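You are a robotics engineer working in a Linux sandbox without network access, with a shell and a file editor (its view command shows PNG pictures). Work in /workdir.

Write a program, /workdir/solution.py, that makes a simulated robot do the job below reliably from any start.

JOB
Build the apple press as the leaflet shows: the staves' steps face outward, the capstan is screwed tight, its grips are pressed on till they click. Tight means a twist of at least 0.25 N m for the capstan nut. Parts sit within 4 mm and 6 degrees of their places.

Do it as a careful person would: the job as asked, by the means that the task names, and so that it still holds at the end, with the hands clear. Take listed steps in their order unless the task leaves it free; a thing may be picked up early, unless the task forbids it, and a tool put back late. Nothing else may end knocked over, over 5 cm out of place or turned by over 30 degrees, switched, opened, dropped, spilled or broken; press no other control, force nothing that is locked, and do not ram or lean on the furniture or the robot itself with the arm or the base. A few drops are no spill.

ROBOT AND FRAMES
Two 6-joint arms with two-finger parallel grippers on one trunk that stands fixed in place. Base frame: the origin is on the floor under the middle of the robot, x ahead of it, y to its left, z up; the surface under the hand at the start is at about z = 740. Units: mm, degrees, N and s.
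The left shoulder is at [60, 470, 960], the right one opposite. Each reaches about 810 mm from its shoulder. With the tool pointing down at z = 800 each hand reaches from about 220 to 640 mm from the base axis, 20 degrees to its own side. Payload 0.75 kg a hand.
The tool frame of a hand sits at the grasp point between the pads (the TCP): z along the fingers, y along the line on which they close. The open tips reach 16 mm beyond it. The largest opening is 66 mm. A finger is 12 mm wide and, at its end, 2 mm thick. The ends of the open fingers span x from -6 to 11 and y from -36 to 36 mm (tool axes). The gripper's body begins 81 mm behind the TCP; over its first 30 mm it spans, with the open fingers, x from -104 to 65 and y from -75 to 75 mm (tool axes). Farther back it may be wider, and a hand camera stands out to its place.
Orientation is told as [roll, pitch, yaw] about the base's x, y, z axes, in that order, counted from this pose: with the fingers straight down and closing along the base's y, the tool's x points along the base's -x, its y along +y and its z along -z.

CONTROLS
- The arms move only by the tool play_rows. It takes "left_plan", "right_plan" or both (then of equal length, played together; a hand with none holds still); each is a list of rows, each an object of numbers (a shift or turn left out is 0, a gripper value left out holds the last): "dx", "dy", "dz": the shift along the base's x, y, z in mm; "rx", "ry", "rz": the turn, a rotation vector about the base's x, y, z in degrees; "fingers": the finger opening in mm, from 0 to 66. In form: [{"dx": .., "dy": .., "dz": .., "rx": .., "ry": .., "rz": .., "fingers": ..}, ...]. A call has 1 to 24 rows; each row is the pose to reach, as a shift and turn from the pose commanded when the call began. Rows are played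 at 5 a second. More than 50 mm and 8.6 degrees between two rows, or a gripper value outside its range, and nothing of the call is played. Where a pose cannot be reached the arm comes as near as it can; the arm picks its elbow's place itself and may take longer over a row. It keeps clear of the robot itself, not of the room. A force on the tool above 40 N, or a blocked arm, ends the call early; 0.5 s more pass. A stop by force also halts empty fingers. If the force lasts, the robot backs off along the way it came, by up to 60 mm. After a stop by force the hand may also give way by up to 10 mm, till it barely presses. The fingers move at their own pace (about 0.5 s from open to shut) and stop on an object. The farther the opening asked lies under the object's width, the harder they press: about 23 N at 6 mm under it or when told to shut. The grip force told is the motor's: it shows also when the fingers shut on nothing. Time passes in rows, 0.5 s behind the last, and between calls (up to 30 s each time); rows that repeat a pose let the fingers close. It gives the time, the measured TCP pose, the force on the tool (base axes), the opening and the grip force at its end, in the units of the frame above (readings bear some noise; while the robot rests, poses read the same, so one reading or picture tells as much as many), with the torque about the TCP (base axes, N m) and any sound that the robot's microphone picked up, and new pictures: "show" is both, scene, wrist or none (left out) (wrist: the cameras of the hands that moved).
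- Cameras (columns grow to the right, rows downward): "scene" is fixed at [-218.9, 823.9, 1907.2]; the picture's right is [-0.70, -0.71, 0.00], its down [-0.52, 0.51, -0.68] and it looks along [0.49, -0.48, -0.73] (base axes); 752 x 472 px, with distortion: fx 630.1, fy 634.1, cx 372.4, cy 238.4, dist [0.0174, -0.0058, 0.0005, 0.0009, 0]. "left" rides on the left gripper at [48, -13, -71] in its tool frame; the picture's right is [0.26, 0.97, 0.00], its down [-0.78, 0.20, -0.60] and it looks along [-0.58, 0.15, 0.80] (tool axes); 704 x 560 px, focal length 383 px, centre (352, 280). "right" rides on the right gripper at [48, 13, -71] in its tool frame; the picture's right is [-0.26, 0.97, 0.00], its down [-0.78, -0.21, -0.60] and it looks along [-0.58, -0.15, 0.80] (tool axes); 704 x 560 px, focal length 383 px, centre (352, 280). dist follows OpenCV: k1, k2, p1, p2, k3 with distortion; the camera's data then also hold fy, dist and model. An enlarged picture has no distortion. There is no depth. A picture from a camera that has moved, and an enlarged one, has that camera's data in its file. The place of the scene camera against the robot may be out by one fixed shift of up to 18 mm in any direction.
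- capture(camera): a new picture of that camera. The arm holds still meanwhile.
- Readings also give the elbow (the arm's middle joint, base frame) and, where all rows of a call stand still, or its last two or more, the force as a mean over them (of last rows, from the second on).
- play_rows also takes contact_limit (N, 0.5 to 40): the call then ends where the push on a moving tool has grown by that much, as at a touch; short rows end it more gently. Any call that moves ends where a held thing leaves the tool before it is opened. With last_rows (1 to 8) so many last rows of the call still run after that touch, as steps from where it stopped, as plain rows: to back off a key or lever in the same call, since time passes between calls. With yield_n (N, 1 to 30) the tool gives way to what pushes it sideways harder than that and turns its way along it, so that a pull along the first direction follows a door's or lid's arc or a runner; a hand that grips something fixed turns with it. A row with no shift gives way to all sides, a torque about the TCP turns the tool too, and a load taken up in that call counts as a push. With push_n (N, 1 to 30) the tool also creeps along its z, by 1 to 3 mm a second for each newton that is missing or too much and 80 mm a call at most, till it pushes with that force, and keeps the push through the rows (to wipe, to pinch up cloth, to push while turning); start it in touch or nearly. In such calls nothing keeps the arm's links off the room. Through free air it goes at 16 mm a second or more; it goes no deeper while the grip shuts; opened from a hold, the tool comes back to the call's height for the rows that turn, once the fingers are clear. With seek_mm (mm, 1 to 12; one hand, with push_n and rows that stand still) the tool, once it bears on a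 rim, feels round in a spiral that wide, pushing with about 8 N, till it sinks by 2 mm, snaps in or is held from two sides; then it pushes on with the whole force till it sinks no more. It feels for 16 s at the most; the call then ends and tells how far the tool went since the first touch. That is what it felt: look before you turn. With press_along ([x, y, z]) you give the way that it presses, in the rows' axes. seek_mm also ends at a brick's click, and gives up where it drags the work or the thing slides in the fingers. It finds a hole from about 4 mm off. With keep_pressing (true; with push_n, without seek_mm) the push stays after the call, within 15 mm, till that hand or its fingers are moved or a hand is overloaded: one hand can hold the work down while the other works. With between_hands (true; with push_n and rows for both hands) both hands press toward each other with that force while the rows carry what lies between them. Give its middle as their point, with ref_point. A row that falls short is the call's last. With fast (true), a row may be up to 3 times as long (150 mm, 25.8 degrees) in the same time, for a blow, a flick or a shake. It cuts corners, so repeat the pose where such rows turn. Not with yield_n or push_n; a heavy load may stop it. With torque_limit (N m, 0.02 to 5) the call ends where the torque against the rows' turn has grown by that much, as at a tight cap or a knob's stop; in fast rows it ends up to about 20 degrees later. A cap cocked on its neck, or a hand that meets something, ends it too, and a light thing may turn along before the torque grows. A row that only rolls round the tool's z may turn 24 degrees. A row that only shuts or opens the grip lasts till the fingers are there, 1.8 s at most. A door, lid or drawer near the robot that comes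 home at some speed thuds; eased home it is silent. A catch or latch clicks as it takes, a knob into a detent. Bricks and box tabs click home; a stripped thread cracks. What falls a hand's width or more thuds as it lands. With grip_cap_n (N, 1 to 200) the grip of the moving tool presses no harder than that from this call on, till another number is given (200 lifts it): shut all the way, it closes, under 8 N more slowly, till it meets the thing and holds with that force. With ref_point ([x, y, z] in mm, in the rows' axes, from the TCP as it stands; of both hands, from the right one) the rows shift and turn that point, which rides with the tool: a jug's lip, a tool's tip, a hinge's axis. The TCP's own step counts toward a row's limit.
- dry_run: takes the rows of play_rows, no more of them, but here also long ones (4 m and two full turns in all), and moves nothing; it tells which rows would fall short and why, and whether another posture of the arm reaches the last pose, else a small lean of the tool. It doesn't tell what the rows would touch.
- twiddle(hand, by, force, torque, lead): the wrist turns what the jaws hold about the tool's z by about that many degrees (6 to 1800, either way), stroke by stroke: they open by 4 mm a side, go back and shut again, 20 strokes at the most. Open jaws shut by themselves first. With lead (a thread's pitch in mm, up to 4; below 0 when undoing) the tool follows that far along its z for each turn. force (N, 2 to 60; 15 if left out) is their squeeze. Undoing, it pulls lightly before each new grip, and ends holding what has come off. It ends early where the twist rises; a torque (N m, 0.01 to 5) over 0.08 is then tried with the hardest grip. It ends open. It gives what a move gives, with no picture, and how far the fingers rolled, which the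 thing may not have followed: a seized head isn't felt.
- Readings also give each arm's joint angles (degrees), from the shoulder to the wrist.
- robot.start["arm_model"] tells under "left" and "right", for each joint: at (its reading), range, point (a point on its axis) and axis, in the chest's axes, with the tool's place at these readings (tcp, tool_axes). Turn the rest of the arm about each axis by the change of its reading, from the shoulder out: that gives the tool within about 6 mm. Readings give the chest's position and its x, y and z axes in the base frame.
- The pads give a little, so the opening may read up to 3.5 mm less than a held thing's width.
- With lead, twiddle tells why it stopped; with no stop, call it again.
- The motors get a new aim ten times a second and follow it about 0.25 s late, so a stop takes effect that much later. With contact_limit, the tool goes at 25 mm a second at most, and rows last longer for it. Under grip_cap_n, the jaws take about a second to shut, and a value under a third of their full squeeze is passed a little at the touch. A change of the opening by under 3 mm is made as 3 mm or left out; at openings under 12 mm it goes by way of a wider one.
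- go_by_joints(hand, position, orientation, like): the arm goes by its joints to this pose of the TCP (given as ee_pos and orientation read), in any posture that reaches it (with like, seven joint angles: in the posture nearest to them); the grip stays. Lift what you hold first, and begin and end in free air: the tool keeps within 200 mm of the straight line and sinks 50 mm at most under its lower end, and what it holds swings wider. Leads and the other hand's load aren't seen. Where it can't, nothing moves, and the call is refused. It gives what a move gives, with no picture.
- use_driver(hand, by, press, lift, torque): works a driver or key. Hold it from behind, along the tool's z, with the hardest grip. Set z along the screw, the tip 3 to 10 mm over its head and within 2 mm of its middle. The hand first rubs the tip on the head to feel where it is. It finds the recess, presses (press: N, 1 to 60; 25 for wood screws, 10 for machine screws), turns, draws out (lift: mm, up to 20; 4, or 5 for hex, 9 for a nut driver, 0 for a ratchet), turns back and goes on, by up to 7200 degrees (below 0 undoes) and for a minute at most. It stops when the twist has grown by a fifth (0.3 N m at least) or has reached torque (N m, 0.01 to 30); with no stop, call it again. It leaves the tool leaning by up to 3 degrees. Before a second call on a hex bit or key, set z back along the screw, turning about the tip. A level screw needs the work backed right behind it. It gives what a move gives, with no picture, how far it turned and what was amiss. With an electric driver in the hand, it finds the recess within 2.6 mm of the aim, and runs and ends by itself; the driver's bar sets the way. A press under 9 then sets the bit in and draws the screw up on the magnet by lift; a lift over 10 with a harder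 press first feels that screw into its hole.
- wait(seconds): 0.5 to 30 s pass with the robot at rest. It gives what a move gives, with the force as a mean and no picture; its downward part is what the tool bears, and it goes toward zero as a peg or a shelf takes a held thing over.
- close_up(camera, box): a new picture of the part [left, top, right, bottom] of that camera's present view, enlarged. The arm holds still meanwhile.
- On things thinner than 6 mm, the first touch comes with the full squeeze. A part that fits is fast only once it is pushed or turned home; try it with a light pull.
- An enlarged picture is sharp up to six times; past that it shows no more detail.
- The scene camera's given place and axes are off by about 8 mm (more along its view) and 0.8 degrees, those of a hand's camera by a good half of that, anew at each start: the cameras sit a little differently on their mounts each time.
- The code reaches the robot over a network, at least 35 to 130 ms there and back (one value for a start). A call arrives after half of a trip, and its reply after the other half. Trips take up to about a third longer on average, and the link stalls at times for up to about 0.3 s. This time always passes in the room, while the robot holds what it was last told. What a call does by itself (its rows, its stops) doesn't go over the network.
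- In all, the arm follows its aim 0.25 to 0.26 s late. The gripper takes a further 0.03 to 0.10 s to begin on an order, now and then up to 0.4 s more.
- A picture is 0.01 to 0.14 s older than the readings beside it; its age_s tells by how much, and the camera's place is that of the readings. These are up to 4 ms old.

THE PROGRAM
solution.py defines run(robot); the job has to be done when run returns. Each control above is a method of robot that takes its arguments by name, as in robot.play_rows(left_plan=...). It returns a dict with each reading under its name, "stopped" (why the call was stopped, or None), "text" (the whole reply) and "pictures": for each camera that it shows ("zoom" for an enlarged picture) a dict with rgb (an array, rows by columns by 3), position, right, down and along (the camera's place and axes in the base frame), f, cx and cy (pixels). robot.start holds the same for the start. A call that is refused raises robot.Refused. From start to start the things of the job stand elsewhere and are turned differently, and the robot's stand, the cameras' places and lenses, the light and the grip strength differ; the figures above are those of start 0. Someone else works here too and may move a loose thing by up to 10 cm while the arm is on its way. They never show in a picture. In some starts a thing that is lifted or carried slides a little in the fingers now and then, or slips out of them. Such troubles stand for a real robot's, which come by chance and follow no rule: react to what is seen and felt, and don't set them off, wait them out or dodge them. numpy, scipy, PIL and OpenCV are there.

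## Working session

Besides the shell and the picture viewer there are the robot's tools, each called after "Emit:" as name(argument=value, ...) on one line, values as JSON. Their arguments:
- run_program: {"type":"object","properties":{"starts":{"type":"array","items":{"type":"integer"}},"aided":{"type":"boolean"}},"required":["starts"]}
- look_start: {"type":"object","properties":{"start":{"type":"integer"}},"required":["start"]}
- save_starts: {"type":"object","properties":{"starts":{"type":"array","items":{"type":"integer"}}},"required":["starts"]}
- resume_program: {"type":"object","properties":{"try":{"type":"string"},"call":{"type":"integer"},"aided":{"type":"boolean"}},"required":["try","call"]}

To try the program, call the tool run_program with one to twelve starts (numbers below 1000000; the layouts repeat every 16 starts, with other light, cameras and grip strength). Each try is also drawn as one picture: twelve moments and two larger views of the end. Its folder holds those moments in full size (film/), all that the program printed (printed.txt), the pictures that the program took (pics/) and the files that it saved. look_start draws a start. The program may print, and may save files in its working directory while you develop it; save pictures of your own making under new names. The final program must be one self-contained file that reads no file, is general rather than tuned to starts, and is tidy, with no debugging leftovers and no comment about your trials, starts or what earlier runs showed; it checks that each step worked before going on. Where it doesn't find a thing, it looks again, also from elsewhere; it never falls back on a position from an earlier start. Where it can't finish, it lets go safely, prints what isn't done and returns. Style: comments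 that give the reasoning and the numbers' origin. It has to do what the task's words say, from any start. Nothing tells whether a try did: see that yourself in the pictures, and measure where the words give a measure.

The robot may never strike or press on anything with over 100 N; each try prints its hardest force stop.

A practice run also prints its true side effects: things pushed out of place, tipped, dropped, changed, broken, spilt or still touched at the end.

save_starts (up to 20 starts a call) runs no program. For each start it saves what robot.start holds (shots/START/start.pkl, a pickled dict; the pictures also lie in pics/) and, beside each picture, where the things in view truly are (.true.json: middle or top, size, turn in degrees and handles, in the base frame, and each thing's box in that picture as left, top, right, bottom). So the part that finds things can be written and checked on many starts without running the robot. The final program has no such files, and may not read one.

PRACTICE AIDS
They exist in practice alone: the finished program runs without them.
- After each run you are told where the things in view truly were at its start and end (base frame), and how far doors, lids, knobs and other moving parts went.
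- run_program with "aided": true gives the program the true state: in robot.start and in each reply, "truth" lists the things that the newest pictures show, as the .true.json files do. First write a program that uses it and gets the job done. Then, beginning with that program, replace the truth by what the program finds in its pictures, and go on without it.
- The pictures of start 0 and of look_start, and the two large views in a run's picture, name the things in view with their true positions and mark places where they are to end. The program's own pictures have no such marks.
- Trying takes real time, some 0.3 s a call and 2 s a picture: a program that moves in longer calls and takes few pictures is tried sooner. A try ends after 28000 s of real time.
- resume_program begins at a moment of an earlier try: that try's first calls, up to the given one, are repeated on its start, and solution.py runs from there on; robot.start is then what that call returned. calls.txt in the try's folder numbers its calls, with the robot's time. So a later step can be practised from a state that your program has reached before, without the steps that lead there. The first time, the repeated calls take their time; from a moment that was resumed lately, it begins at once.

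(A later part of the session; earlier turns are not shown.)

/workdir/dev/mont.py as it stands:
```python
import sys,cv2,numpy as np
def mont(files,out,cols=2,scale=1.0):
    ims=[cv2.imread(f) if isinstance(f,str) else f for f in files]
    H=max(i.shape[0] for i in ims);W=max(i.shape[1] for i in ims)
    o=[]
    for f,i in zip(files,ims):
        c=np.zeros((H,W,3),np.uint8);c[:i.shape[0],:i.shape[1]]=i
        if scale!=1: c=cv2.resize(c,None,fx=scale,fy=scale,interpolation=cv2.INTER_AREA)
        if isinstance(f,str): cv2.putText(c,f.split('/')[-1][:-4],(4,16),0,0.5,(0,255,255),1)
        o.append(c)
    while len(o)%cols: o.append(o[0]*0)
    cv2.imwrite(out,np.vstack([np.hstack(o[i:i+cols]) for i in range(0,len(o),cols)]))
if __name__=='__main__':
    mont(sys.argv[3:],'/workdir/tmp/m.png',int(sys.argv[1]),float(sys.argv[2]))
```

```bash
cd /workdir; cat src/45_* src/47_*; cat dev/trace.py dev/hook.py dev/world.py dev/p2.py dev/sm dev/lib.py
```

```text
# ---------------------------------------------------------------- finding things by their paint

def level_grid(low, high, height, step=MAP_STEP):
    x, y = np.meshgrid(np.arange(low[0], high[0], step), np.arange(low[1], high[1], step), indexing="ij")
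    return np.stack([x, y, np.full(x.shape, height)], -1)


def paint_map(pictures, paint, grid):
    """Per picture and point of a grid, whether it has the paint there, and how good its view is."""
    painted, view = np.zeros((2, len(pictures)) + grid.shape[:2], np.float32)
    for k, picture in enumerate(pictures):
        pixels, rays = picture.project(grid), picture.eye - grid
        view[k] = sample(picture.clear, pixels) * unit(rays)[..., 2] ** 2 * (400 / norm(rays)) ** 2
        painted[k] = picture.image.painted(paint, pixels)
    return painted, view


def paint_share(kind, picture, frame, paint=None):
    """The share of a part's visible surface that has a paint, or its own, and the share of its near side that is visible."""
    points = place(frame, kind.points)
    eye = picture.eye
    facing = dot(kind.normals @ frame[:3, :3].T, unit(eye - points))
    points, facing = points[facing > 0.2], facing[facing > 0.2]
    seen = picture.sees(points)
    if not seen.any():
        return 0.0, 0.0
    painted = picture.image.painted(paint or kind.paint, picture.project(points[seen])[None])[0]
    return np.average(painted, weights=facing[seen]), facing[seen].sum() / facing.sum()


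def candidates(kind, pictures, low, high, relief, count):
    """The poses on the table, likeliest first, at which the pictures show a patch of a kind's paint and outline."""
    found, table = [], relief.table
    for level, patterns in kind.footprints:
        grid = level_grid(low, high, table + level)
        painted, view = paint_map(pictures, kind.paint, grid)
        evidence = (((2 * painted - 1) * view).sum(0) - 0.02) / (view.sum(0) + 0.05)  # what no picture shows counts against
        scores = np.array([cv2.filter2D(evidence, -1, pattern, borderType=cv2.BORDER_CONSTANT) for _, pattern in patterns])
        best = scores.max(0) * (relief.height(grid) < table + 200)  # the leaflet has pictures of the parts
        for _ in range(count):
            cell = np.unravel_index(best.argmax(), best.shape)
            found.append((best[cell], shift(*grid[cell][:2], table) @ patterns[scores[:, cell[0], cell[1]].argmax()][0]))
            best[norm(grid - grid[cell]) < max(0.5 * kind.shape.radius, 20)] = 0
    return [frame for score, frame in sorted(found, key=lambda item: -item[0]) if score > 0.4]


def resting_doubt(kind, frame, sideways, yaw):
    """The doubt of a part at rest; an upright round one has no yaw to find."""
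    spins, tilt = kind.sides == ROUND and abs(frame[2, 2]) > 0.9, 0.4 if kind.is_level(frame) else 2.0
    return respread(spread(sideways, sideways, 1.5, tilt, tilt, 0.1 if spins else yaw), frame)


def reversed_pose(kind, frame):
    """The same place with the part turned end for end about the vertical."""
    middle = place(frame, kind.shape.middle[None])[0]
    return shift(*middle) @ turn(2, np.pi) @ shift(*-middle) @ frame


def measure(kind, pictures, frame, sideways, yaw, visible=0.4):
    """A resting part's fit in the picture that shows it best, or None if it isn't there.

    It is tried both ways round where that matters. True parts find over half of their
    edges, chance matches under a third.
    """
    middle = place(frame, kind.shape.middle[None])[0]
    views = [(paint_share(kind, picture, frame)[1], picture) for picture in pictures]
    views = sorted((view for view in views if view[0] > visible), key=lambda view: norm(view[1].eye - middle) / view[0] ** 2)
    guesses = [frame] if kind.sides > 1 and abs(frame[2, 2]) > 0.9 else [frame, reversed_pose(kind, frame)]
    for _, picture in views[:3]:
        fit = max((fit_shape(kind.shape, [picture], guess, resting_doubt(kind, guess, sideways, yaw)) for guess in guesses),
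                  key=lambda fit: fit.share)
        if fit.share > 0.47 and paint_share(kind, picture, fit.frame)[0] > 0.45:
            return fit
    return None


# ---------------------------------------------------------------- finding a part that lies anyhow

def family(paint):
    return "any wood" if "wood" in paint else paint


def render(picture, things):
    """Per pixel: one over the depth of the nearest of these things, its number counted from 1, and its face's normal."""
    width, height = picture.size
    nearness, owner = np.zeros((height, width), np.float32), np.zeros((height, width), np.uint8)
    normals = np.zeros((height, width, 3), np.float32)
    across, down = ((np.arange(size) - centre) / picture.focal for size, centre in zip(picture.size, picture.centre))
    for number, (shape, frame) in enumerate(things, 1):
        local = place(inverse(picture.frame) @ frame, shape.faces)
        local = local[(dot(face_normals(local), local[:, 0]) < -0.01) & (local[..., 2].min(1) > 5)]
        for face, normal, corners in zip(local, face_normals(local), picture.pixels(local)):
            (left, top), (right, bottom) = np.clip([corners.min(0), corners.max(0) + 2], 0, picture.size).astype(int)
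            if left < right and top < bottom:
                mask, window = np.zeros((bottom - top, right - left), np.uint8), np.s_[top:bottom, left:right]
                cv2.fillConvexPoly(mask, np.round(16 * (corners - [left, top])).astype(np.int32), 1, shift=4)
                plane = (normal[0] * across[left:right] + normal[1] * down[top:bottom, None] + normal[2]) / (normal @ face[0])
                plane = mask * plane.clip(1 / face[:, 2].max(), 1 / face[:, 2].min())
                nearer = plane > nearness[window]
                nearness[window][nearer], owner[window][nearer], normals[window][nearer] = plane[nearer], number, normal
    return nearness, owner, normals


class Clues:
    """What a picture shows of a kind's paint, and of edges, that the known things don't explain."""

    def __init__(self, picture, kind, things, table_top):
        self.picture, self.shape = picture, kind.shape
        self.nearness, owner, normals = render(picture, things)

        def span(values):
            return cv2.morphologyEx(values, cv2.MORPH_GRADIENT, np.ones((3, 3)))

        borders = (span(owner) > 0) | (span(normals).max(2) > 0.4) | (span(self.nearness) > 0.04 * self.nearness)
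        self.unexplained = cv2.dilate(borders.astype(np.uint8), np.ones((3, 3))) == 0
        # The evidence is 1 for the part's paint where another is due, -1 for that other, and 0 where the two are alike.
        paints = np.array(["table"] + [family(PAINT_OF.get(shape, "any wood")) for shape, _ in things])
        pixels = np.indices(picture.size // 2).T * 2.0
        due = sum(picture.image.suits(paint, pixels) * (paints == paint)[owner[::2, ::2]] for paint in set(paints))
        evidence = picture.image.suits(family(kind.paint), pixels) - np.maximum(due, picture.image.suits("table", pixels))
        # The floor round the table has the colour of wood.
        counts = self.unexplained & ((owner > 0) | (render(picture, [table_top])[0] > 0))
        self.evidence = np.where(counts[::2, ::2], evidence, np.minimum(evidence, 0)).astype(np.float32)

    @cached_property
    def distances(self):
        return edges_of(self.picture.image).distances(np.pi, self.unexplained)

    def look_up(self, local):
        """For points in the camera's frame: row, column, and whether they lie in plain view."""
        column, row = np.moveaxis(np.round(self.picture.pixels(local).clip(0, self.picture.size - 1)).astype(int), -1, 0)
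        return row, column, (self.picture.clear[row, column] > 0) & (self.nearness[row, column] * (local[..., 2] - 3) < 1)

    def edge_scores(self, frames, slack):
        """For many poses, the share of the outline that has an edge within slack mm, less what chance gives."""
        edges = self.shape.edges[RANDOM.permutation(len(self.shape.edges))[:200]]
        points, tangents, left, right = edges[dot(np.cross(edges[:, 2], edges[:, 3]), edges[:, 1]) > 0].transpose(1, 0, 2)
        to_camera = inverse(self.picture.frame) @ frames
        left_seen, right_seen = (inverse(to_camera)[:, :3, 3] @ side.T > dot(side, points) for side in (left, right))
        which, k = np.nonzero((left_seen != right_seen) | left_seen & (dot(left, right) < 0.85))
        local, heading = place(to_camera, points)[which, k], (tangents @ to_camera[:, :3, :3].transpose(0, 2, 1))[which, k]
        along = heading[:, :2] * local[:, 2:] - local[:, :2] * heading[:, 2:]
        layer = np.round(np.arctan2(-along[:, 0], along[:, 1]) * len(self.distances) / np.pi).astype(int) % len(self.distances)
        row, column, seen = self.look_up(local)
        near = np.maximum(1 - self.distances[layer, row, column] / 4 / np.clip(slack * self.picture.focal / local[:, 2], 2, 60), 0)
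        return np.bincount(which, seen * (near - 0.2), len(frames)) * len(frames) / len(which)


def paint_evidence(clues, points):
    """Whether the part fills these points, from -1 to 1. One picture that sees past a point outweighs three that don't."""
    total, views = np.zeros((2,) + points.shape[:-1])
    for clue in clues:
        row, column, seen = clue.look_up(place(inverse(clue.picture.frame), points))
        evidence = clue.evidence[row // 2, column // 2] * seen
        total, views = total + np.minimum(evidence, 3 * evidence), views + seen
    return np.maximum(total / np.maximum(views, 2), -1)


def suspects(kind, clues, relief, low, high, count):
    """The places, likeliest first, at which a kind's paint lies unexplained on the table or on top of things."""
    grid = level_grid(low, high, 0.0, 4)
    grid[..., 2] = relief.height(grid)
    best = np.max([paint_evidence(clues, grid + rise * UP) for rise in (2, 7, 14, 24)], 0).clip(0)
    best = cv2.GaussianBlur(best * (grid[..., 2] < relief.table + 200), (0, 0), kind.shape.radius / 8)
    found = []
    while len(found) < count and best.max() > 0.03:
        found.append(grid[np.unravel_index(best.argmax(), best.shape)] + 10 * UP)
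        best[norm((grid - found[-1])[..., :2]) < kind.shape.radius + 25] = 0
    return found


def hunt(kind, clues, relief, spot, step=3.0):
    """Likely poses of a part near a spot, the best first.

    Random poses are bred to fill the space that has the part's paint in every picture, and
    then to lay their outlines on the pictures' edges. They are handled about the part's middle.
    """
    reach, middle = kind.shape.radius + 50, shift(*kind.shape.middle)
    floor = level_grid(spot - reach, spot + reach, relief.table, step)
    top = min(relief.height(floor).max(), relief.table + 180) + 1.5 * kind.shape.radius
    grid = floor[:, :, None] + np.arange(1, top - relief.table, step)[:, None] * UP
    volume = np.where(grid[..., 2] > relief.height(grid) - 3, paint_evidence(clues, grid), -1)
    volume = np.pad(volume, 1, constant_values=-0.7)
    points = place(inverse(middle), kind.points - 1.0 * kind.normals)[RANDOM.permutation(len(kind.points))[:48]]
    extent = np.diag(points.std(0))

    def bulk(frames):
        cells = np.clip((place(frames, points) - grid[0, 0, 0]) / step + 1.5, 0, np.array(volume.shape) - 1).astype(int)
        return volume[cells[..., 0], cells[..., 1], cells[..., 2]].mean(1)

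    def unlike(frames, scores, cell, count):
        """The best pose of each cell of a grid over place and attitude, in which a part and its flips fall together."""
        frames = frames[np.argsort(-scores)[:20 * count]]
        attitude = (frames[:, :3, :3] @ extent @ frames[:, :3, :3].transpose(0, 2, 1)).reshape(-1, 9)
        first = np.unique(np.round(np.c_[frames[:, :3, 3], attitude] / cell), axis=0, return_index=True)[1]
        return frames[np.sort(first)[:count]]

    def bred(frames, sway, count):
        steps = RANDOM.normal(size=(count, 6)) * sway * np.repeat([1, 1.5 / kind.shape.radius], 3) * RANDOM.uniform(0.3, 1, (count, 1))
        return np.r_[frames, frames[RANDOM.integers(len(frames), size=count)] @ nudge(steps)]

    # Half of the poses start from the usual ways of lying, half from any attitude.
    count, chance = 30000, np.maximum(volume[1:-1, 1:-1, 1:-1].ravel() + 0.05, 1e-4) ** 2
    attitudes = np.r_[turn(2, RANDOM.uniform(0, 2 * np.pi, count)) @ pose(kind.rests[RANDOM.integers(len(kind.rests), size=count), :3, :3]),
                      pose(Rotation.from_quat(RANDOM.normal(size=(count, 4))).as_matrix())]
    frames = (pose(position=grid.reshape(-1, 3)[RANDOM.choice(len(chance), 2 * count, p=chance / chance.sum())])
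              @ attitudes @ pose(position=-points[RANDOM.integers(len(points), size=2 * count)]))
    for sway in (9, 6):
        frames = bred(unlike(frames, bulk(frames), 12, 1500), sway, count)
    frames = unlike(frames, bulk(frames), 5, 6000)
    for slack in (7, 6, 5, 4, 3, 2.5, 2, 1.5):
        scores = sum(clue.edge_scores(frames @ inverse(middle), slack) for clue in clues) / len(clues) + 0.3 * bulk(frames)
        best = unlike(frames, scores, 1.5 * slack, 30 * int(slack))
        frames = bred(best, 0.7 * slack, 3000)
    return unlike(best, -np.arange(len(best)), 12, 3) @ inverse(middle)


def fit_any_way(kind, pictures, frame):
    """The best fit to several pictures near a pose or any of its flips that the part's shape tells apart; a flip has to fit clearly better."""
    middle = shift(*kind.shape.middle)
    guesses = [kind.plain(frame @ middle @ flip @ inverse(middle)) for flip in kind.flips]
    doubt = spread(1.5, 1.5, 1.5, 3, 3, 0.1 if kind.sides == ROUND else 3)
    fits = [fit_shape(kind.shape, pictures, guess, doubt, tries=400) for guess in guesses]
    return max(fits, key=lambda fit: fit.share + 0.03 * (fit is fits[0]))


def plausibility(kind, clues, relief, fit):
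    """A fit's share of edges found, less what speaks against it: wrong paint, cutting into things, or floating."""
    points = place(fit.frame, kind.points - 1.0 * kind.normals)
    above = points[:, 2] - relief.height(points)
    return (fit.share * min(fit.count / 100, 1) + 0.3 * min(paint_evidence(clues, points).mean(), 0.2)
            - 2 * np.mean(above < -5) - 0.03 * max(relief.clearance(points).min() - 5, 0))


# ======== tracing
NAMES = {id(k.shape): k.name for k in KINDS.values()}; NAMES[id(BASE)] = 'base'
QUIET = [False]
_fit = fit_shape
def fit_shape(shape, pictures, guess, doubt, *a, **k):
    f = _fit(shape, pictures, guess, doubt, *a, **k)
    if not QUIET[0] and (f.share > .4 or sys._getframe(1).f_code.co_name != '<genexpr>'): print('     fit %s %s %.2f/%d' % (sys._getframe(1).f_code.co_name, NAMES[id(shape)], f.share, f.count), (f.frame - guess)[:3, 3].round(1), (step_of(f.frame @ inverse(guess))[3:] / DEG).round(1))
    return f
import sys
def wrapm(cls, name, before=None, after=None):
    f = getattr(cls, name)
    def g(s, *a, **k):
        if before: before(s, *a, **k)
        r = f(s, *a, **k)
        if after: after(s, r, *a, **k)
        return r
< truncated lines 253-259 >
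...obot.n, k.name, r, s.last_seen.get(k, np.zeros(1)).round()), QUIET.__setitem__(0, True)), after=lambda s, r, k, *a: (print('  #%d SEARCHED' % s.robot.n, r, r and s.loose[-1].frame[:3, 3].round(1), r and s.loose[-1].frame[2, :3].round(2), 'cpu %.0f' % time.process_time()), QUIET.__setitem__(0, False)))
CASES = [0]
def _pin(s, r, kind, spot, pictures):
    CASES[0] += 1
    if CASES[0] < 14:
        shots = s.shots; s.shots = deque(list(shots)[-min(len(pictures), 14):], maxlen=60); dump('case_%04d_%d.pkl' % (s.robot.n, CASES[0]), (s, kind, spot, r)); s.shots = shots
wrapm(Cell, 'pin_down', after=_pin)
_plaus = plausibility
def plausibility(kind, clues, relief, fit):
    m = _plaus(kind, clues, relief, fit)
    if m > .25: print('     plaus %.2f  %.2f/%d' % (m, fit.share, fit.count), len(clues), fit.frame[:3, 3].round(), fit.frame[2, :3].round(2))
    return m
def _settle(s, r, tool, point=np.zeros(3), *a):
    e = (place(s.tool, point[None]) - place(tool, point[None]))[0]
    if norm(e * [1, 1, .4]) > 1.6: print('     settle', e.round(1))
wrapm(Arm, 'settle', after=_settle)
wrapm(Handling, 'take', after=lambda s, r, p: print('    #%d taken gap %.1f' % (s.robot.n, p.arm.gap)))
wrapm(Handling, 'insert', after=lambda s, r, p, *a: print('    #%d down' % s.robot.n, (p.arm.tool @ p.arm.held.frame - s.base @ r)[:3, 3].round(1), 'gap %.1f' % p.arm.gap))
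0 and wrapm(Arm, 'felt', after=lambda s, r, point, aim: print('     felt', r.round(1), ((aim - s.joints) / DEG).round(1), s.reply[s.hand + '_contact_force']))
wrapm(Arm, 'push', after=lambda s, r, point, force: print('     push', force, s.reply[s.hand + '_contact_force'], place(s.tool, point[None])[0].round(1), s.heard))
wrapm(Job, 'wind', after=lambda s, r, *a: print('    #%d wind' % s.robot.n, r))
wrapm(Handling, 'refit', after=lambda s, r, part, *a: print('     refit', r, part.frame[:3, 3].round(1), 'yaw %.1f' % (yaw_of(part.frame) / DEG), (part.frame[:2, 2] / DEG).round(1)))
def _obs(s, r, *a):
    if r: print('    observe changed', [(p.kind.name, p.frame[:3, 3].round().tolist()) for p in s.loose if p.kind is not STAVE or abs(p.frame[2, 3] - s.table - 6) > 3], 'missing', {k.name: n for k, n in s.missing().items()})
wrapm(Cell, 'observe', after=_obs)
_measure = measure
def measure(kind, *a):
    f = _measure(kind, *a)
    if QUIET[0] and f: print('     found', kind.name, '%.2f/%d' % (f.share, f.count), f.frame[:3, 3].round(), f.frame[2, :3].round(1))
    return f
def _ck(c, tag):
    shots = c.shots; c.shots = deque(list(shots)[-1:], maxlen=60); checkpoint(c, tag); c.shots = shots
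wrapm(Handling, 'recover', before=lambda s: s.todo() and _ck(s, 'trouble'))
_todo = Job.todo
def todo(s):
    steps = _todo(s)
    def one(name, f):
        def g():
            print('== #%d t=%.0f cpu=%.0f %s (%d)' % (s.robot.n, s.robot.time, time.process_time(), name, len(steps))); QUIET[0] = s.rack is None
            if len(steps) <= STOP_AT: raise KeyboardInterrupt
            f(); _ck(s, '')
        return g
    return [(n, one(n, f)) for n, f in steps]
Job.todo = todo
# ---- injected drops: DROPS[kind name] = list of ('rise'|'carry'|'over', ...) used up one per take
DROPS = {}
def _drop(arm, when):
    q = DROPS.get(arm.held.kind.name) if arm.held else None
    if q and q[0] == when:
        q.pop(0); print('  #%d INJECTED DROP' % arm.robot.n, when, (arm.tool @ arm.held.frame)[:3, 3].round()); arm.set_fingers(OPEN if arm.gap > 25 else arm.gap + 25); raise Stopped('injected drop')
    if q and q[0] is None and when == 'over': q.pop(0)
wrapm(Handling, 'take', after=lambda s, r, p: _drop(p.arm, 'rise'))
wrapm(Handling, 'sight_support', before=lambda s, arm, *a: _drop(arm, 'over'))
_travel = Arm.travel
def travel(s, corners, *a):
    q = DROPS.get(s.held.kind.name) if s.held else None
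    if q and q[0] == 'carry':
        _travel(s, corners[:-1] + [corners[-1] + ((corners[-2] if len(corners) > 1 else s.joints) - corners[-1]) * RANDOM.uniform(.3, .7)], *a); _drop(s, 'carry')
    _travel(s, corners, *a)
Arm.travel = travel
RESUME, STOP_AT, FIX = None, -1, None
def run(robot):
    robot = Spy(robot)
    c = restore(robot, RESUME) if RESUME else Job(robot)
    if FIX: c = FIX(c)
    try: c.work()
    except KeyboardInterrupt: pass
    except Exception: traceback.print_exc(); _ck(c, 'crash')
    import resource
    dump('log.pkl', LOG); print(' ' * 2100); print('END left', len(c.todo()), 'calls', robot.n, 'cpu %.0f' % time.process_time(), 'MB', resource.getrusage(0).ru_maxrss // 1024)


# ======== development harness (not part of the final program)
import pickle, time, traceback, os, io
np.set_printoptions(precision=2, suppress=True, linewidth=200)
LOG = []
KINDS = {kind.name: kind for kind in (STRAINER, BOARD, SPACER, COLLAR, STAVE, HOOP, NUT, GRIP, FULL_RACK)}
U6 = np.array([1, 1, 1, DEG, DEG, DEG])
class Spy:
    def __init__(s, robot, n=0):
        s._r = robot; s.n = n; s.start = robot.start; s.Refused = robot.Refused; s.truth = {}; s.last = None; s.time = 0
    def __getattr__(s, name):
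        f = getattr(s._r, name)
        def call(**kw):
            r = f(**kw); s.n += 1; s.last = r; s.time = r.get('time', s.time)
            LOG.append(dict(n=s.n, name=name, kw=kw, r={k: v for k, v in r.items() if k != 'pictures'}))
            odd = [l for l in r.get('text', '').split('\n') if 'short' in l or 'sound' in l or 'heard' in l]
            if r.get('stopped') or odd: print('  #%d' % s.n, name, r.get('stopped'), odd)
            return r
        return call
class Pk(pickle.Pickler):
    def persistent_id(s, o):
        if isinstance(o, Spy): return ('robot',)
        if isinstance(o, type) and globals().get(o.__name__) is o: return ('g', o.__name__)
        if type(o).__name__ == 'Kind': return ('kind', o.name)
        if isinstance(o, (Relief, Body)): return ('none',)
        if isinstance(o, Picture): return ('pic', dict(rgb=cv2.imencode('.png', o.image.rgb)[1].tobytes(), f=o.focal, cx=o.centre[0] + .5, cy=o.centre[1] + .5), o.frame)
        if isinstance(o, np.ndarray) and o.dtype == np.uint8 and o.ndim == 3: return ('im', cv2.imencode('.png', o)[1].tobytes())
class Upk(pickle.Unpickler):
    robot = None
    def persistent_load(s, p):
        dec = lambda b: cv2.imdecode(np.frombuffer(b, np.uint8), 1)
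        if p[0] == 'robot': return s.robot
        if p[0] == 'g': return globals()[p[1]]
        if p[0] == 'kind': return KINDS[p[1]]
        if p[0] == 'im': return dec(p[1])
        if p[0] == 'pic': return Picture({**p[1], 'rgb': dec(p[1]['rgb'])}, p[2])
def dump(name, x):
    with open(name, 'wb') as f: Pk(f).dump(x)
def undump(name, robot=None):
    u = Upk(open(name, 'rb')); u.robot = robot; return u.load()
def checkpoint(c, tag=''):
    dump('ck_%04d.pkl' % c.robot.n, c); print('checkpoint', c.robot.n, tag)
def restore(robot, path):
    robot.n = int(path.split('_')[-1][:-4]) if robot else 0; c = undump(path, robot); c.bodies = {h: Body(a) for h, a in c.arms.items()}
    if hasattr(c, 'remap'): c.remap()
    return c
def truth(c, name=None):
    for t in c.robot.last.get('truth', []):
        if name is None or t['name'] == name: print('   TRUE', t['name'], t['centre'], t['yaw'], t['tilt'])
def zoomview(c, arm, target, dist, el, bearing, half):
    q = vantage_points(arm, target, dist, el, 20000); eye = (arm.geometry.tool(q) @ c.calibration.mount(arm.hand))[:, :3, 3] - target
    q = q[np.argsort(abs(wrap(np.arctan2(eye[:, 1], eye[:, 0]) - bearing * DEG)))]
    q = c.free_postures(arm, q, 200); c.go(arm, q[0], OPEN); p = c.shoot(arm)
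    uv = p.project(target[None])[0]; h = half * p.focal / norm(p.frame[:3, 3] - target)
    bx = [max(uv[0] - h * 1.257, 0), max(uv[1] - h, 0), min(uv[0] + h * 1.257, 704), min(uv[1] + h, 560)]
    d = c.robot.close_up(camera=arm.hand, box=[int(v) for v in bx])['pictures']['zoom']; c.shots.append((arm.hand, d, arm.gap))
def old2new(c):
    k = c.calibration; k.values[26] += 2; k.guess[26] += 2; k.views = [(h, q, T @ shift(z=2), w) for h, q, T, w in k.views]
    for p in c.built:
        if p.kind is STAVE: p.frame[2, 3] = 0
    c.remap(); return c
from lib import *
LAY=pickle.load(open('/workdir/tmp/layouts.pkl','rb'))
BLOCKS,BASES={},{}
for n,(f,b) in pickle.load(open('/workdir/tmp/blocks.pkl','rb')).items(): BLOCKS[n]=roofs(*f); BASES[n]=b
def world(n,cls=None):
    c=(cls or Job)(FakeRobot(n)); T=LAY[n]
    st=np.array([t['centre'] for t in T if t['name']=='stave']); rc=(st.min(0)+st.max(0))[:2]/2
    c.calibration.values[24:28]=[rc[0]+120,rc[1]-250,792,0]; c.rack=shift(*rc,740)@turn(2,np.pi)
    c.loose=[Part(STAVE,c.rack@s) for s in RACK_PLACES]
    for t in T:
        if t['name'] in ('stave','leaflet'): continue
        k=KINDS[t['name']]; f=turn(2,t['yaw']*DEG)@k.rests[0]
        m=place(f,k.shape.middle[None])[0]; c.loose.append(Part(k,shift(t['centre'][0]-m[0],t['centre'][1]-m[1],740)@f))
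    c.blocks=roofs(rc[0]+120+195,1000,rc[1]-250-300,rc[1]-250+200,740+LEAFLET_HEIGHT)
    if n in BLOCKS: c.blocks=BLOCKS[n].moved(shift(*(c.base[:2,3]-BASES[n])))
    c.remap(); return c
def state(c,kind):
    """the press as it stands when this kind is wanted"""
    order=[(STRAINER,shift(z=0)),(BOARD,shift(z=14)),(SPACER,shift(z=42)),(SPACER,shift(z=68)),(COLLAR,shift(z=94))]+[(STAVE,s) for s in SLOTS]+[(HOOP,shift(z=89)),(NUT,shift(z=103)),(GRIP,None)]
    c.built=[]
    for k,f in order:
        if k is kind: break
        c.built.append(Part(k,f))
    return c
from world import *
import sys
class Dry(Job):
    def take(s,plan):
        s.arm=plan.arm; plan.arm.held=Part(plan.part.kind,plan.in_hand); s.loose.remove(plan.part); s.remap()
        s.log.append('%s%s%.1f'%(plan.part.kind.name.split()[-1][:3],plan.arm.hand[0].upper(),plan.cost))
    def lay_down(s,arm,spot): s.loose.append(Part(arm.held.kind,spot)); arm.held=None; s.remap(); s.log[-1]+='>%d,%d'%tuple(spot[:2,3])
    def insert(s,plan,seats,entry,rest,support=None):
        g=(np.eye(4) if support is None else support.frame)@seats
        return g[apart(plan.part.kind,s.base@g,plan.goal).argmin()]
    def leave(s,arm,seat,rise): s.built.append(Part(arm.held.kind,seat)); arm.held=None; s.remap()
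    def go(s,*a): pass
    def check_hold(s,*a): pass
    def lose(s,part): s.log.append('SHOVE>%d,%d'%tuple(part.middle[:2])); s.remap()
    def find(s,kind,every=0): return [p for p in s.loose if p.kind is kind]
    def recover(s): raise Trouble('stop')
    def screw_down(s): s.built[-1].frame=shift(z=NUT_SEAT)@turn(2,RANDOM.uniform(0,6)); s.remap(); s.tight=True
    def press_grip(s): s.clicked+=1
    def poise(s,*a):
        try: Job.poise(s,*a)
        except Trouble as t: s.log.append('POISE FAIL')
        raise Trouble('end')
for m in ('slide','settle','rise'): setattr(Arm,m,lambda *a,**k:None)
if __name__=='__main__':
  for n in sys.argv[1:]:
    if n.isdigit(): c=world(int(n),Dry)
    else: c=ck(sorted(glob.glob('/workdir/runs/%s/ck_*.pkl'%n))[0]); c.__class__=Dry; c.last_seen={}; c.within_reach=c.tight=c.tried=False; c.clicked=0
    c.log=[]; t=time.time()
    if len([p for p in c.loose if p.kind is GRIP])<2: c.loose.append(Part(GRIP,c.free_spots(GRIP,c.arms['right'])[0])); c.remap()
    try:
        while 1: name,f=c.todo()[0]; f()
    except Trouble as e: c.log.append('' if str(e)=='end' else 'FAIL '+name+str(e))
    print(n,'%.0fs'%(time.time()-t),' '.join(c.log),flush=True)
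#!/bin/bash
# summary of a run: troubles and relays only
for d in "$@"; do echo "#### $d"; grep -v '^ *$' /workdir/runs/$d/printed.txt | grep -vE '^ +(fit|refit|found|settle|push) |^checkpoint [0-9]+ $|taken gap| down \[|plan .* final' | awk '/^==/{h=$0; next} {if(h!=""){print h; h=""} print}' | cut -c1-${W:-170} | head -${N:-40}; done
import sys,glob,pickle,time
sys.path.insert(0,'/workdir/dev')
for _f in sorted(glob.glob('/workdir/src/*.py')): exec(compile(open(_f).read(),_f,'exec'))
from mont import mont
np.set_printoptions(precision=2,suppress=True,linewidth=200)
def canvas(p,s=1,gamma=.7):
    im=(255*(p.image.rgb[...,::-1]/255.)**gamma).astype(np.uint8)
    return cv2.resize(im,None,fx=s,fy=s,interpolation=cv2.INTER_CUBIC)
def dots(im,uv,col,s=1,r=.9):
    for u,v in (uv+.5)*s-.5:
        if abs(u)<5000 and abs(v)<5000: cv2.circle(im,(int(u*16),int(v*16)),int(r*16),col,-1,cv2.LINE_AA,4)
    return im
def overlay(p,shape,T,im=None,s=1,lit=False,col=None,r=1.1):
    if im is None: im=canvas(p,s)
    o=Outline(p,shape,T,lit)
    if len(o.points):
        uv=o.project(T)[1];g,w,_,px=o.match(T,.6);ok=(w>.2)&(abs(g)<1.5*np.hypot(.5*px,.15))
        dots(im,uv[ok],col or (0,255,0),s,r);dots(im,uv[~ok],col or (255,0,255),s,r)
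    return im
def label(im,t): cv2.putText(im,t,(4,18),0,.55,(0,255,255),1,cv2.LINE_AA);return im
def crop(im,uv,pad=25,size=470):
    lo=uv.min(0)-pad;hi=uv.max(0)+pad;c=(lo+hi)/2;h=max(hi-lo)/2;k=size/(2*h)
    return cv2.warpAffine(im,np.array([[k,0,size/2-k*c[0]],[0,k,size/2-k*c[1]]]),(size,size),flags=cv2.INTER_CUBIC)
class FakeRobot:
    def __init__(s,n): s.start=pickle.load(open(f'/workdir/shots/{n%16}/start.pkl','rb'))
def unpack(shots): return [(h,{**d,'rgb':cv2.imdecode(d['rgb'],1)},*r) for h,d,*r in shots]
def load(run,cls=None):
    D=pickle.load(open(f'/workdir/runs/{run}/data.pkl','rb'));c=(cls or Cell)(FakeRobot(int(run.split('start')[1])))
    c.calibration.values=D['cal'];c.shots=unpack(D['shots']);return c,D
U=np.array([1,1,1,DEG,DEG,DEG])

exec(compile(open('/workdir/dev/hook.py').read(),'hook','exec'))
def ck(path):
    if not path.endswith('.pkl'): path=sorted(glob.glob(f'/workdir/runs/{path}*/ck_*.pkl'))[-1]
    return restore(None,path) if 0 else _ck(path)
def _ck(path):
    c=undump(path);c.bodies={h:Body(a) for h,a in c.arms.items()}
    if hasattr(c,'remap'): c.remap()
    return c
def show(ims,cols=2,scale=1.0): mont(ims,'/workdir/tmp/m.png',cols,scale)
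class Plot:
    def __init__(s,x0,x1,y0,y1,size=480,title=''):
        s.b=(x0,x1,y0,y1);s.n=size;s.im=np.full((size,size,3),255,np.uint8)
        def ticks(a,b):
            st=10**np.floor(np.log10((b-a)/4)); st*=5 if (b-a)/st>20 else 2 if (b-a)/st>10 else 1
            return np.arange(np.ceil(a/st)*st,b,st)
        for x in ticks(x0,x1): cv2.line(s.im,s.px(x,y0),s.px(x,y1),(220,)*3); cv2.putText(s.im,'%g'%x,(s.px(x,y0)[0],size-4),0,.33,(0,0,0))
        for y in ticks(y0,y1): cv2.line(s.im,s.px(x0,y),s.px(x1,y),(220,)*3); cv2.putText(s.im,'%g'%y,(2,s.px(x0,y)[1]),0,.33,(0,0,0))
        cv2.putText(s.im,title,(40,14),0,.45,(0,0,0))
    def px(s,x,y): return (int((x-s.b[0])/(s.b[1]-s.b[0])*s.n),int((s.b[3]-y)/(s.b[3]-s.b[2])*s.n))
    def dot(s,x,y,col=(0,0,0),r=2): cv2.circle(s.im,s.px(x,y),r,col,-1,cv2.LINE_AA)
import json
def pics(run,c,lo=0,hi=1e9,gap=66):
    out=[]
    for f in sorted(glob.glob(f'/workdir/runs/{run}/pics/*.json')):
        n,h=f.split('/')[-1][:-5].split('_')[:2]
        if h not in HANDS or not lo<=int(n)<=hi or f.endswith('true.json'): continue
        d=json.load(open(f)); d['rgb']=cv2.imread(f[:-4]+'png')[...,::-1].copy(); out.append((int(n),c.picture(h,d,gap)))
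    return out
```

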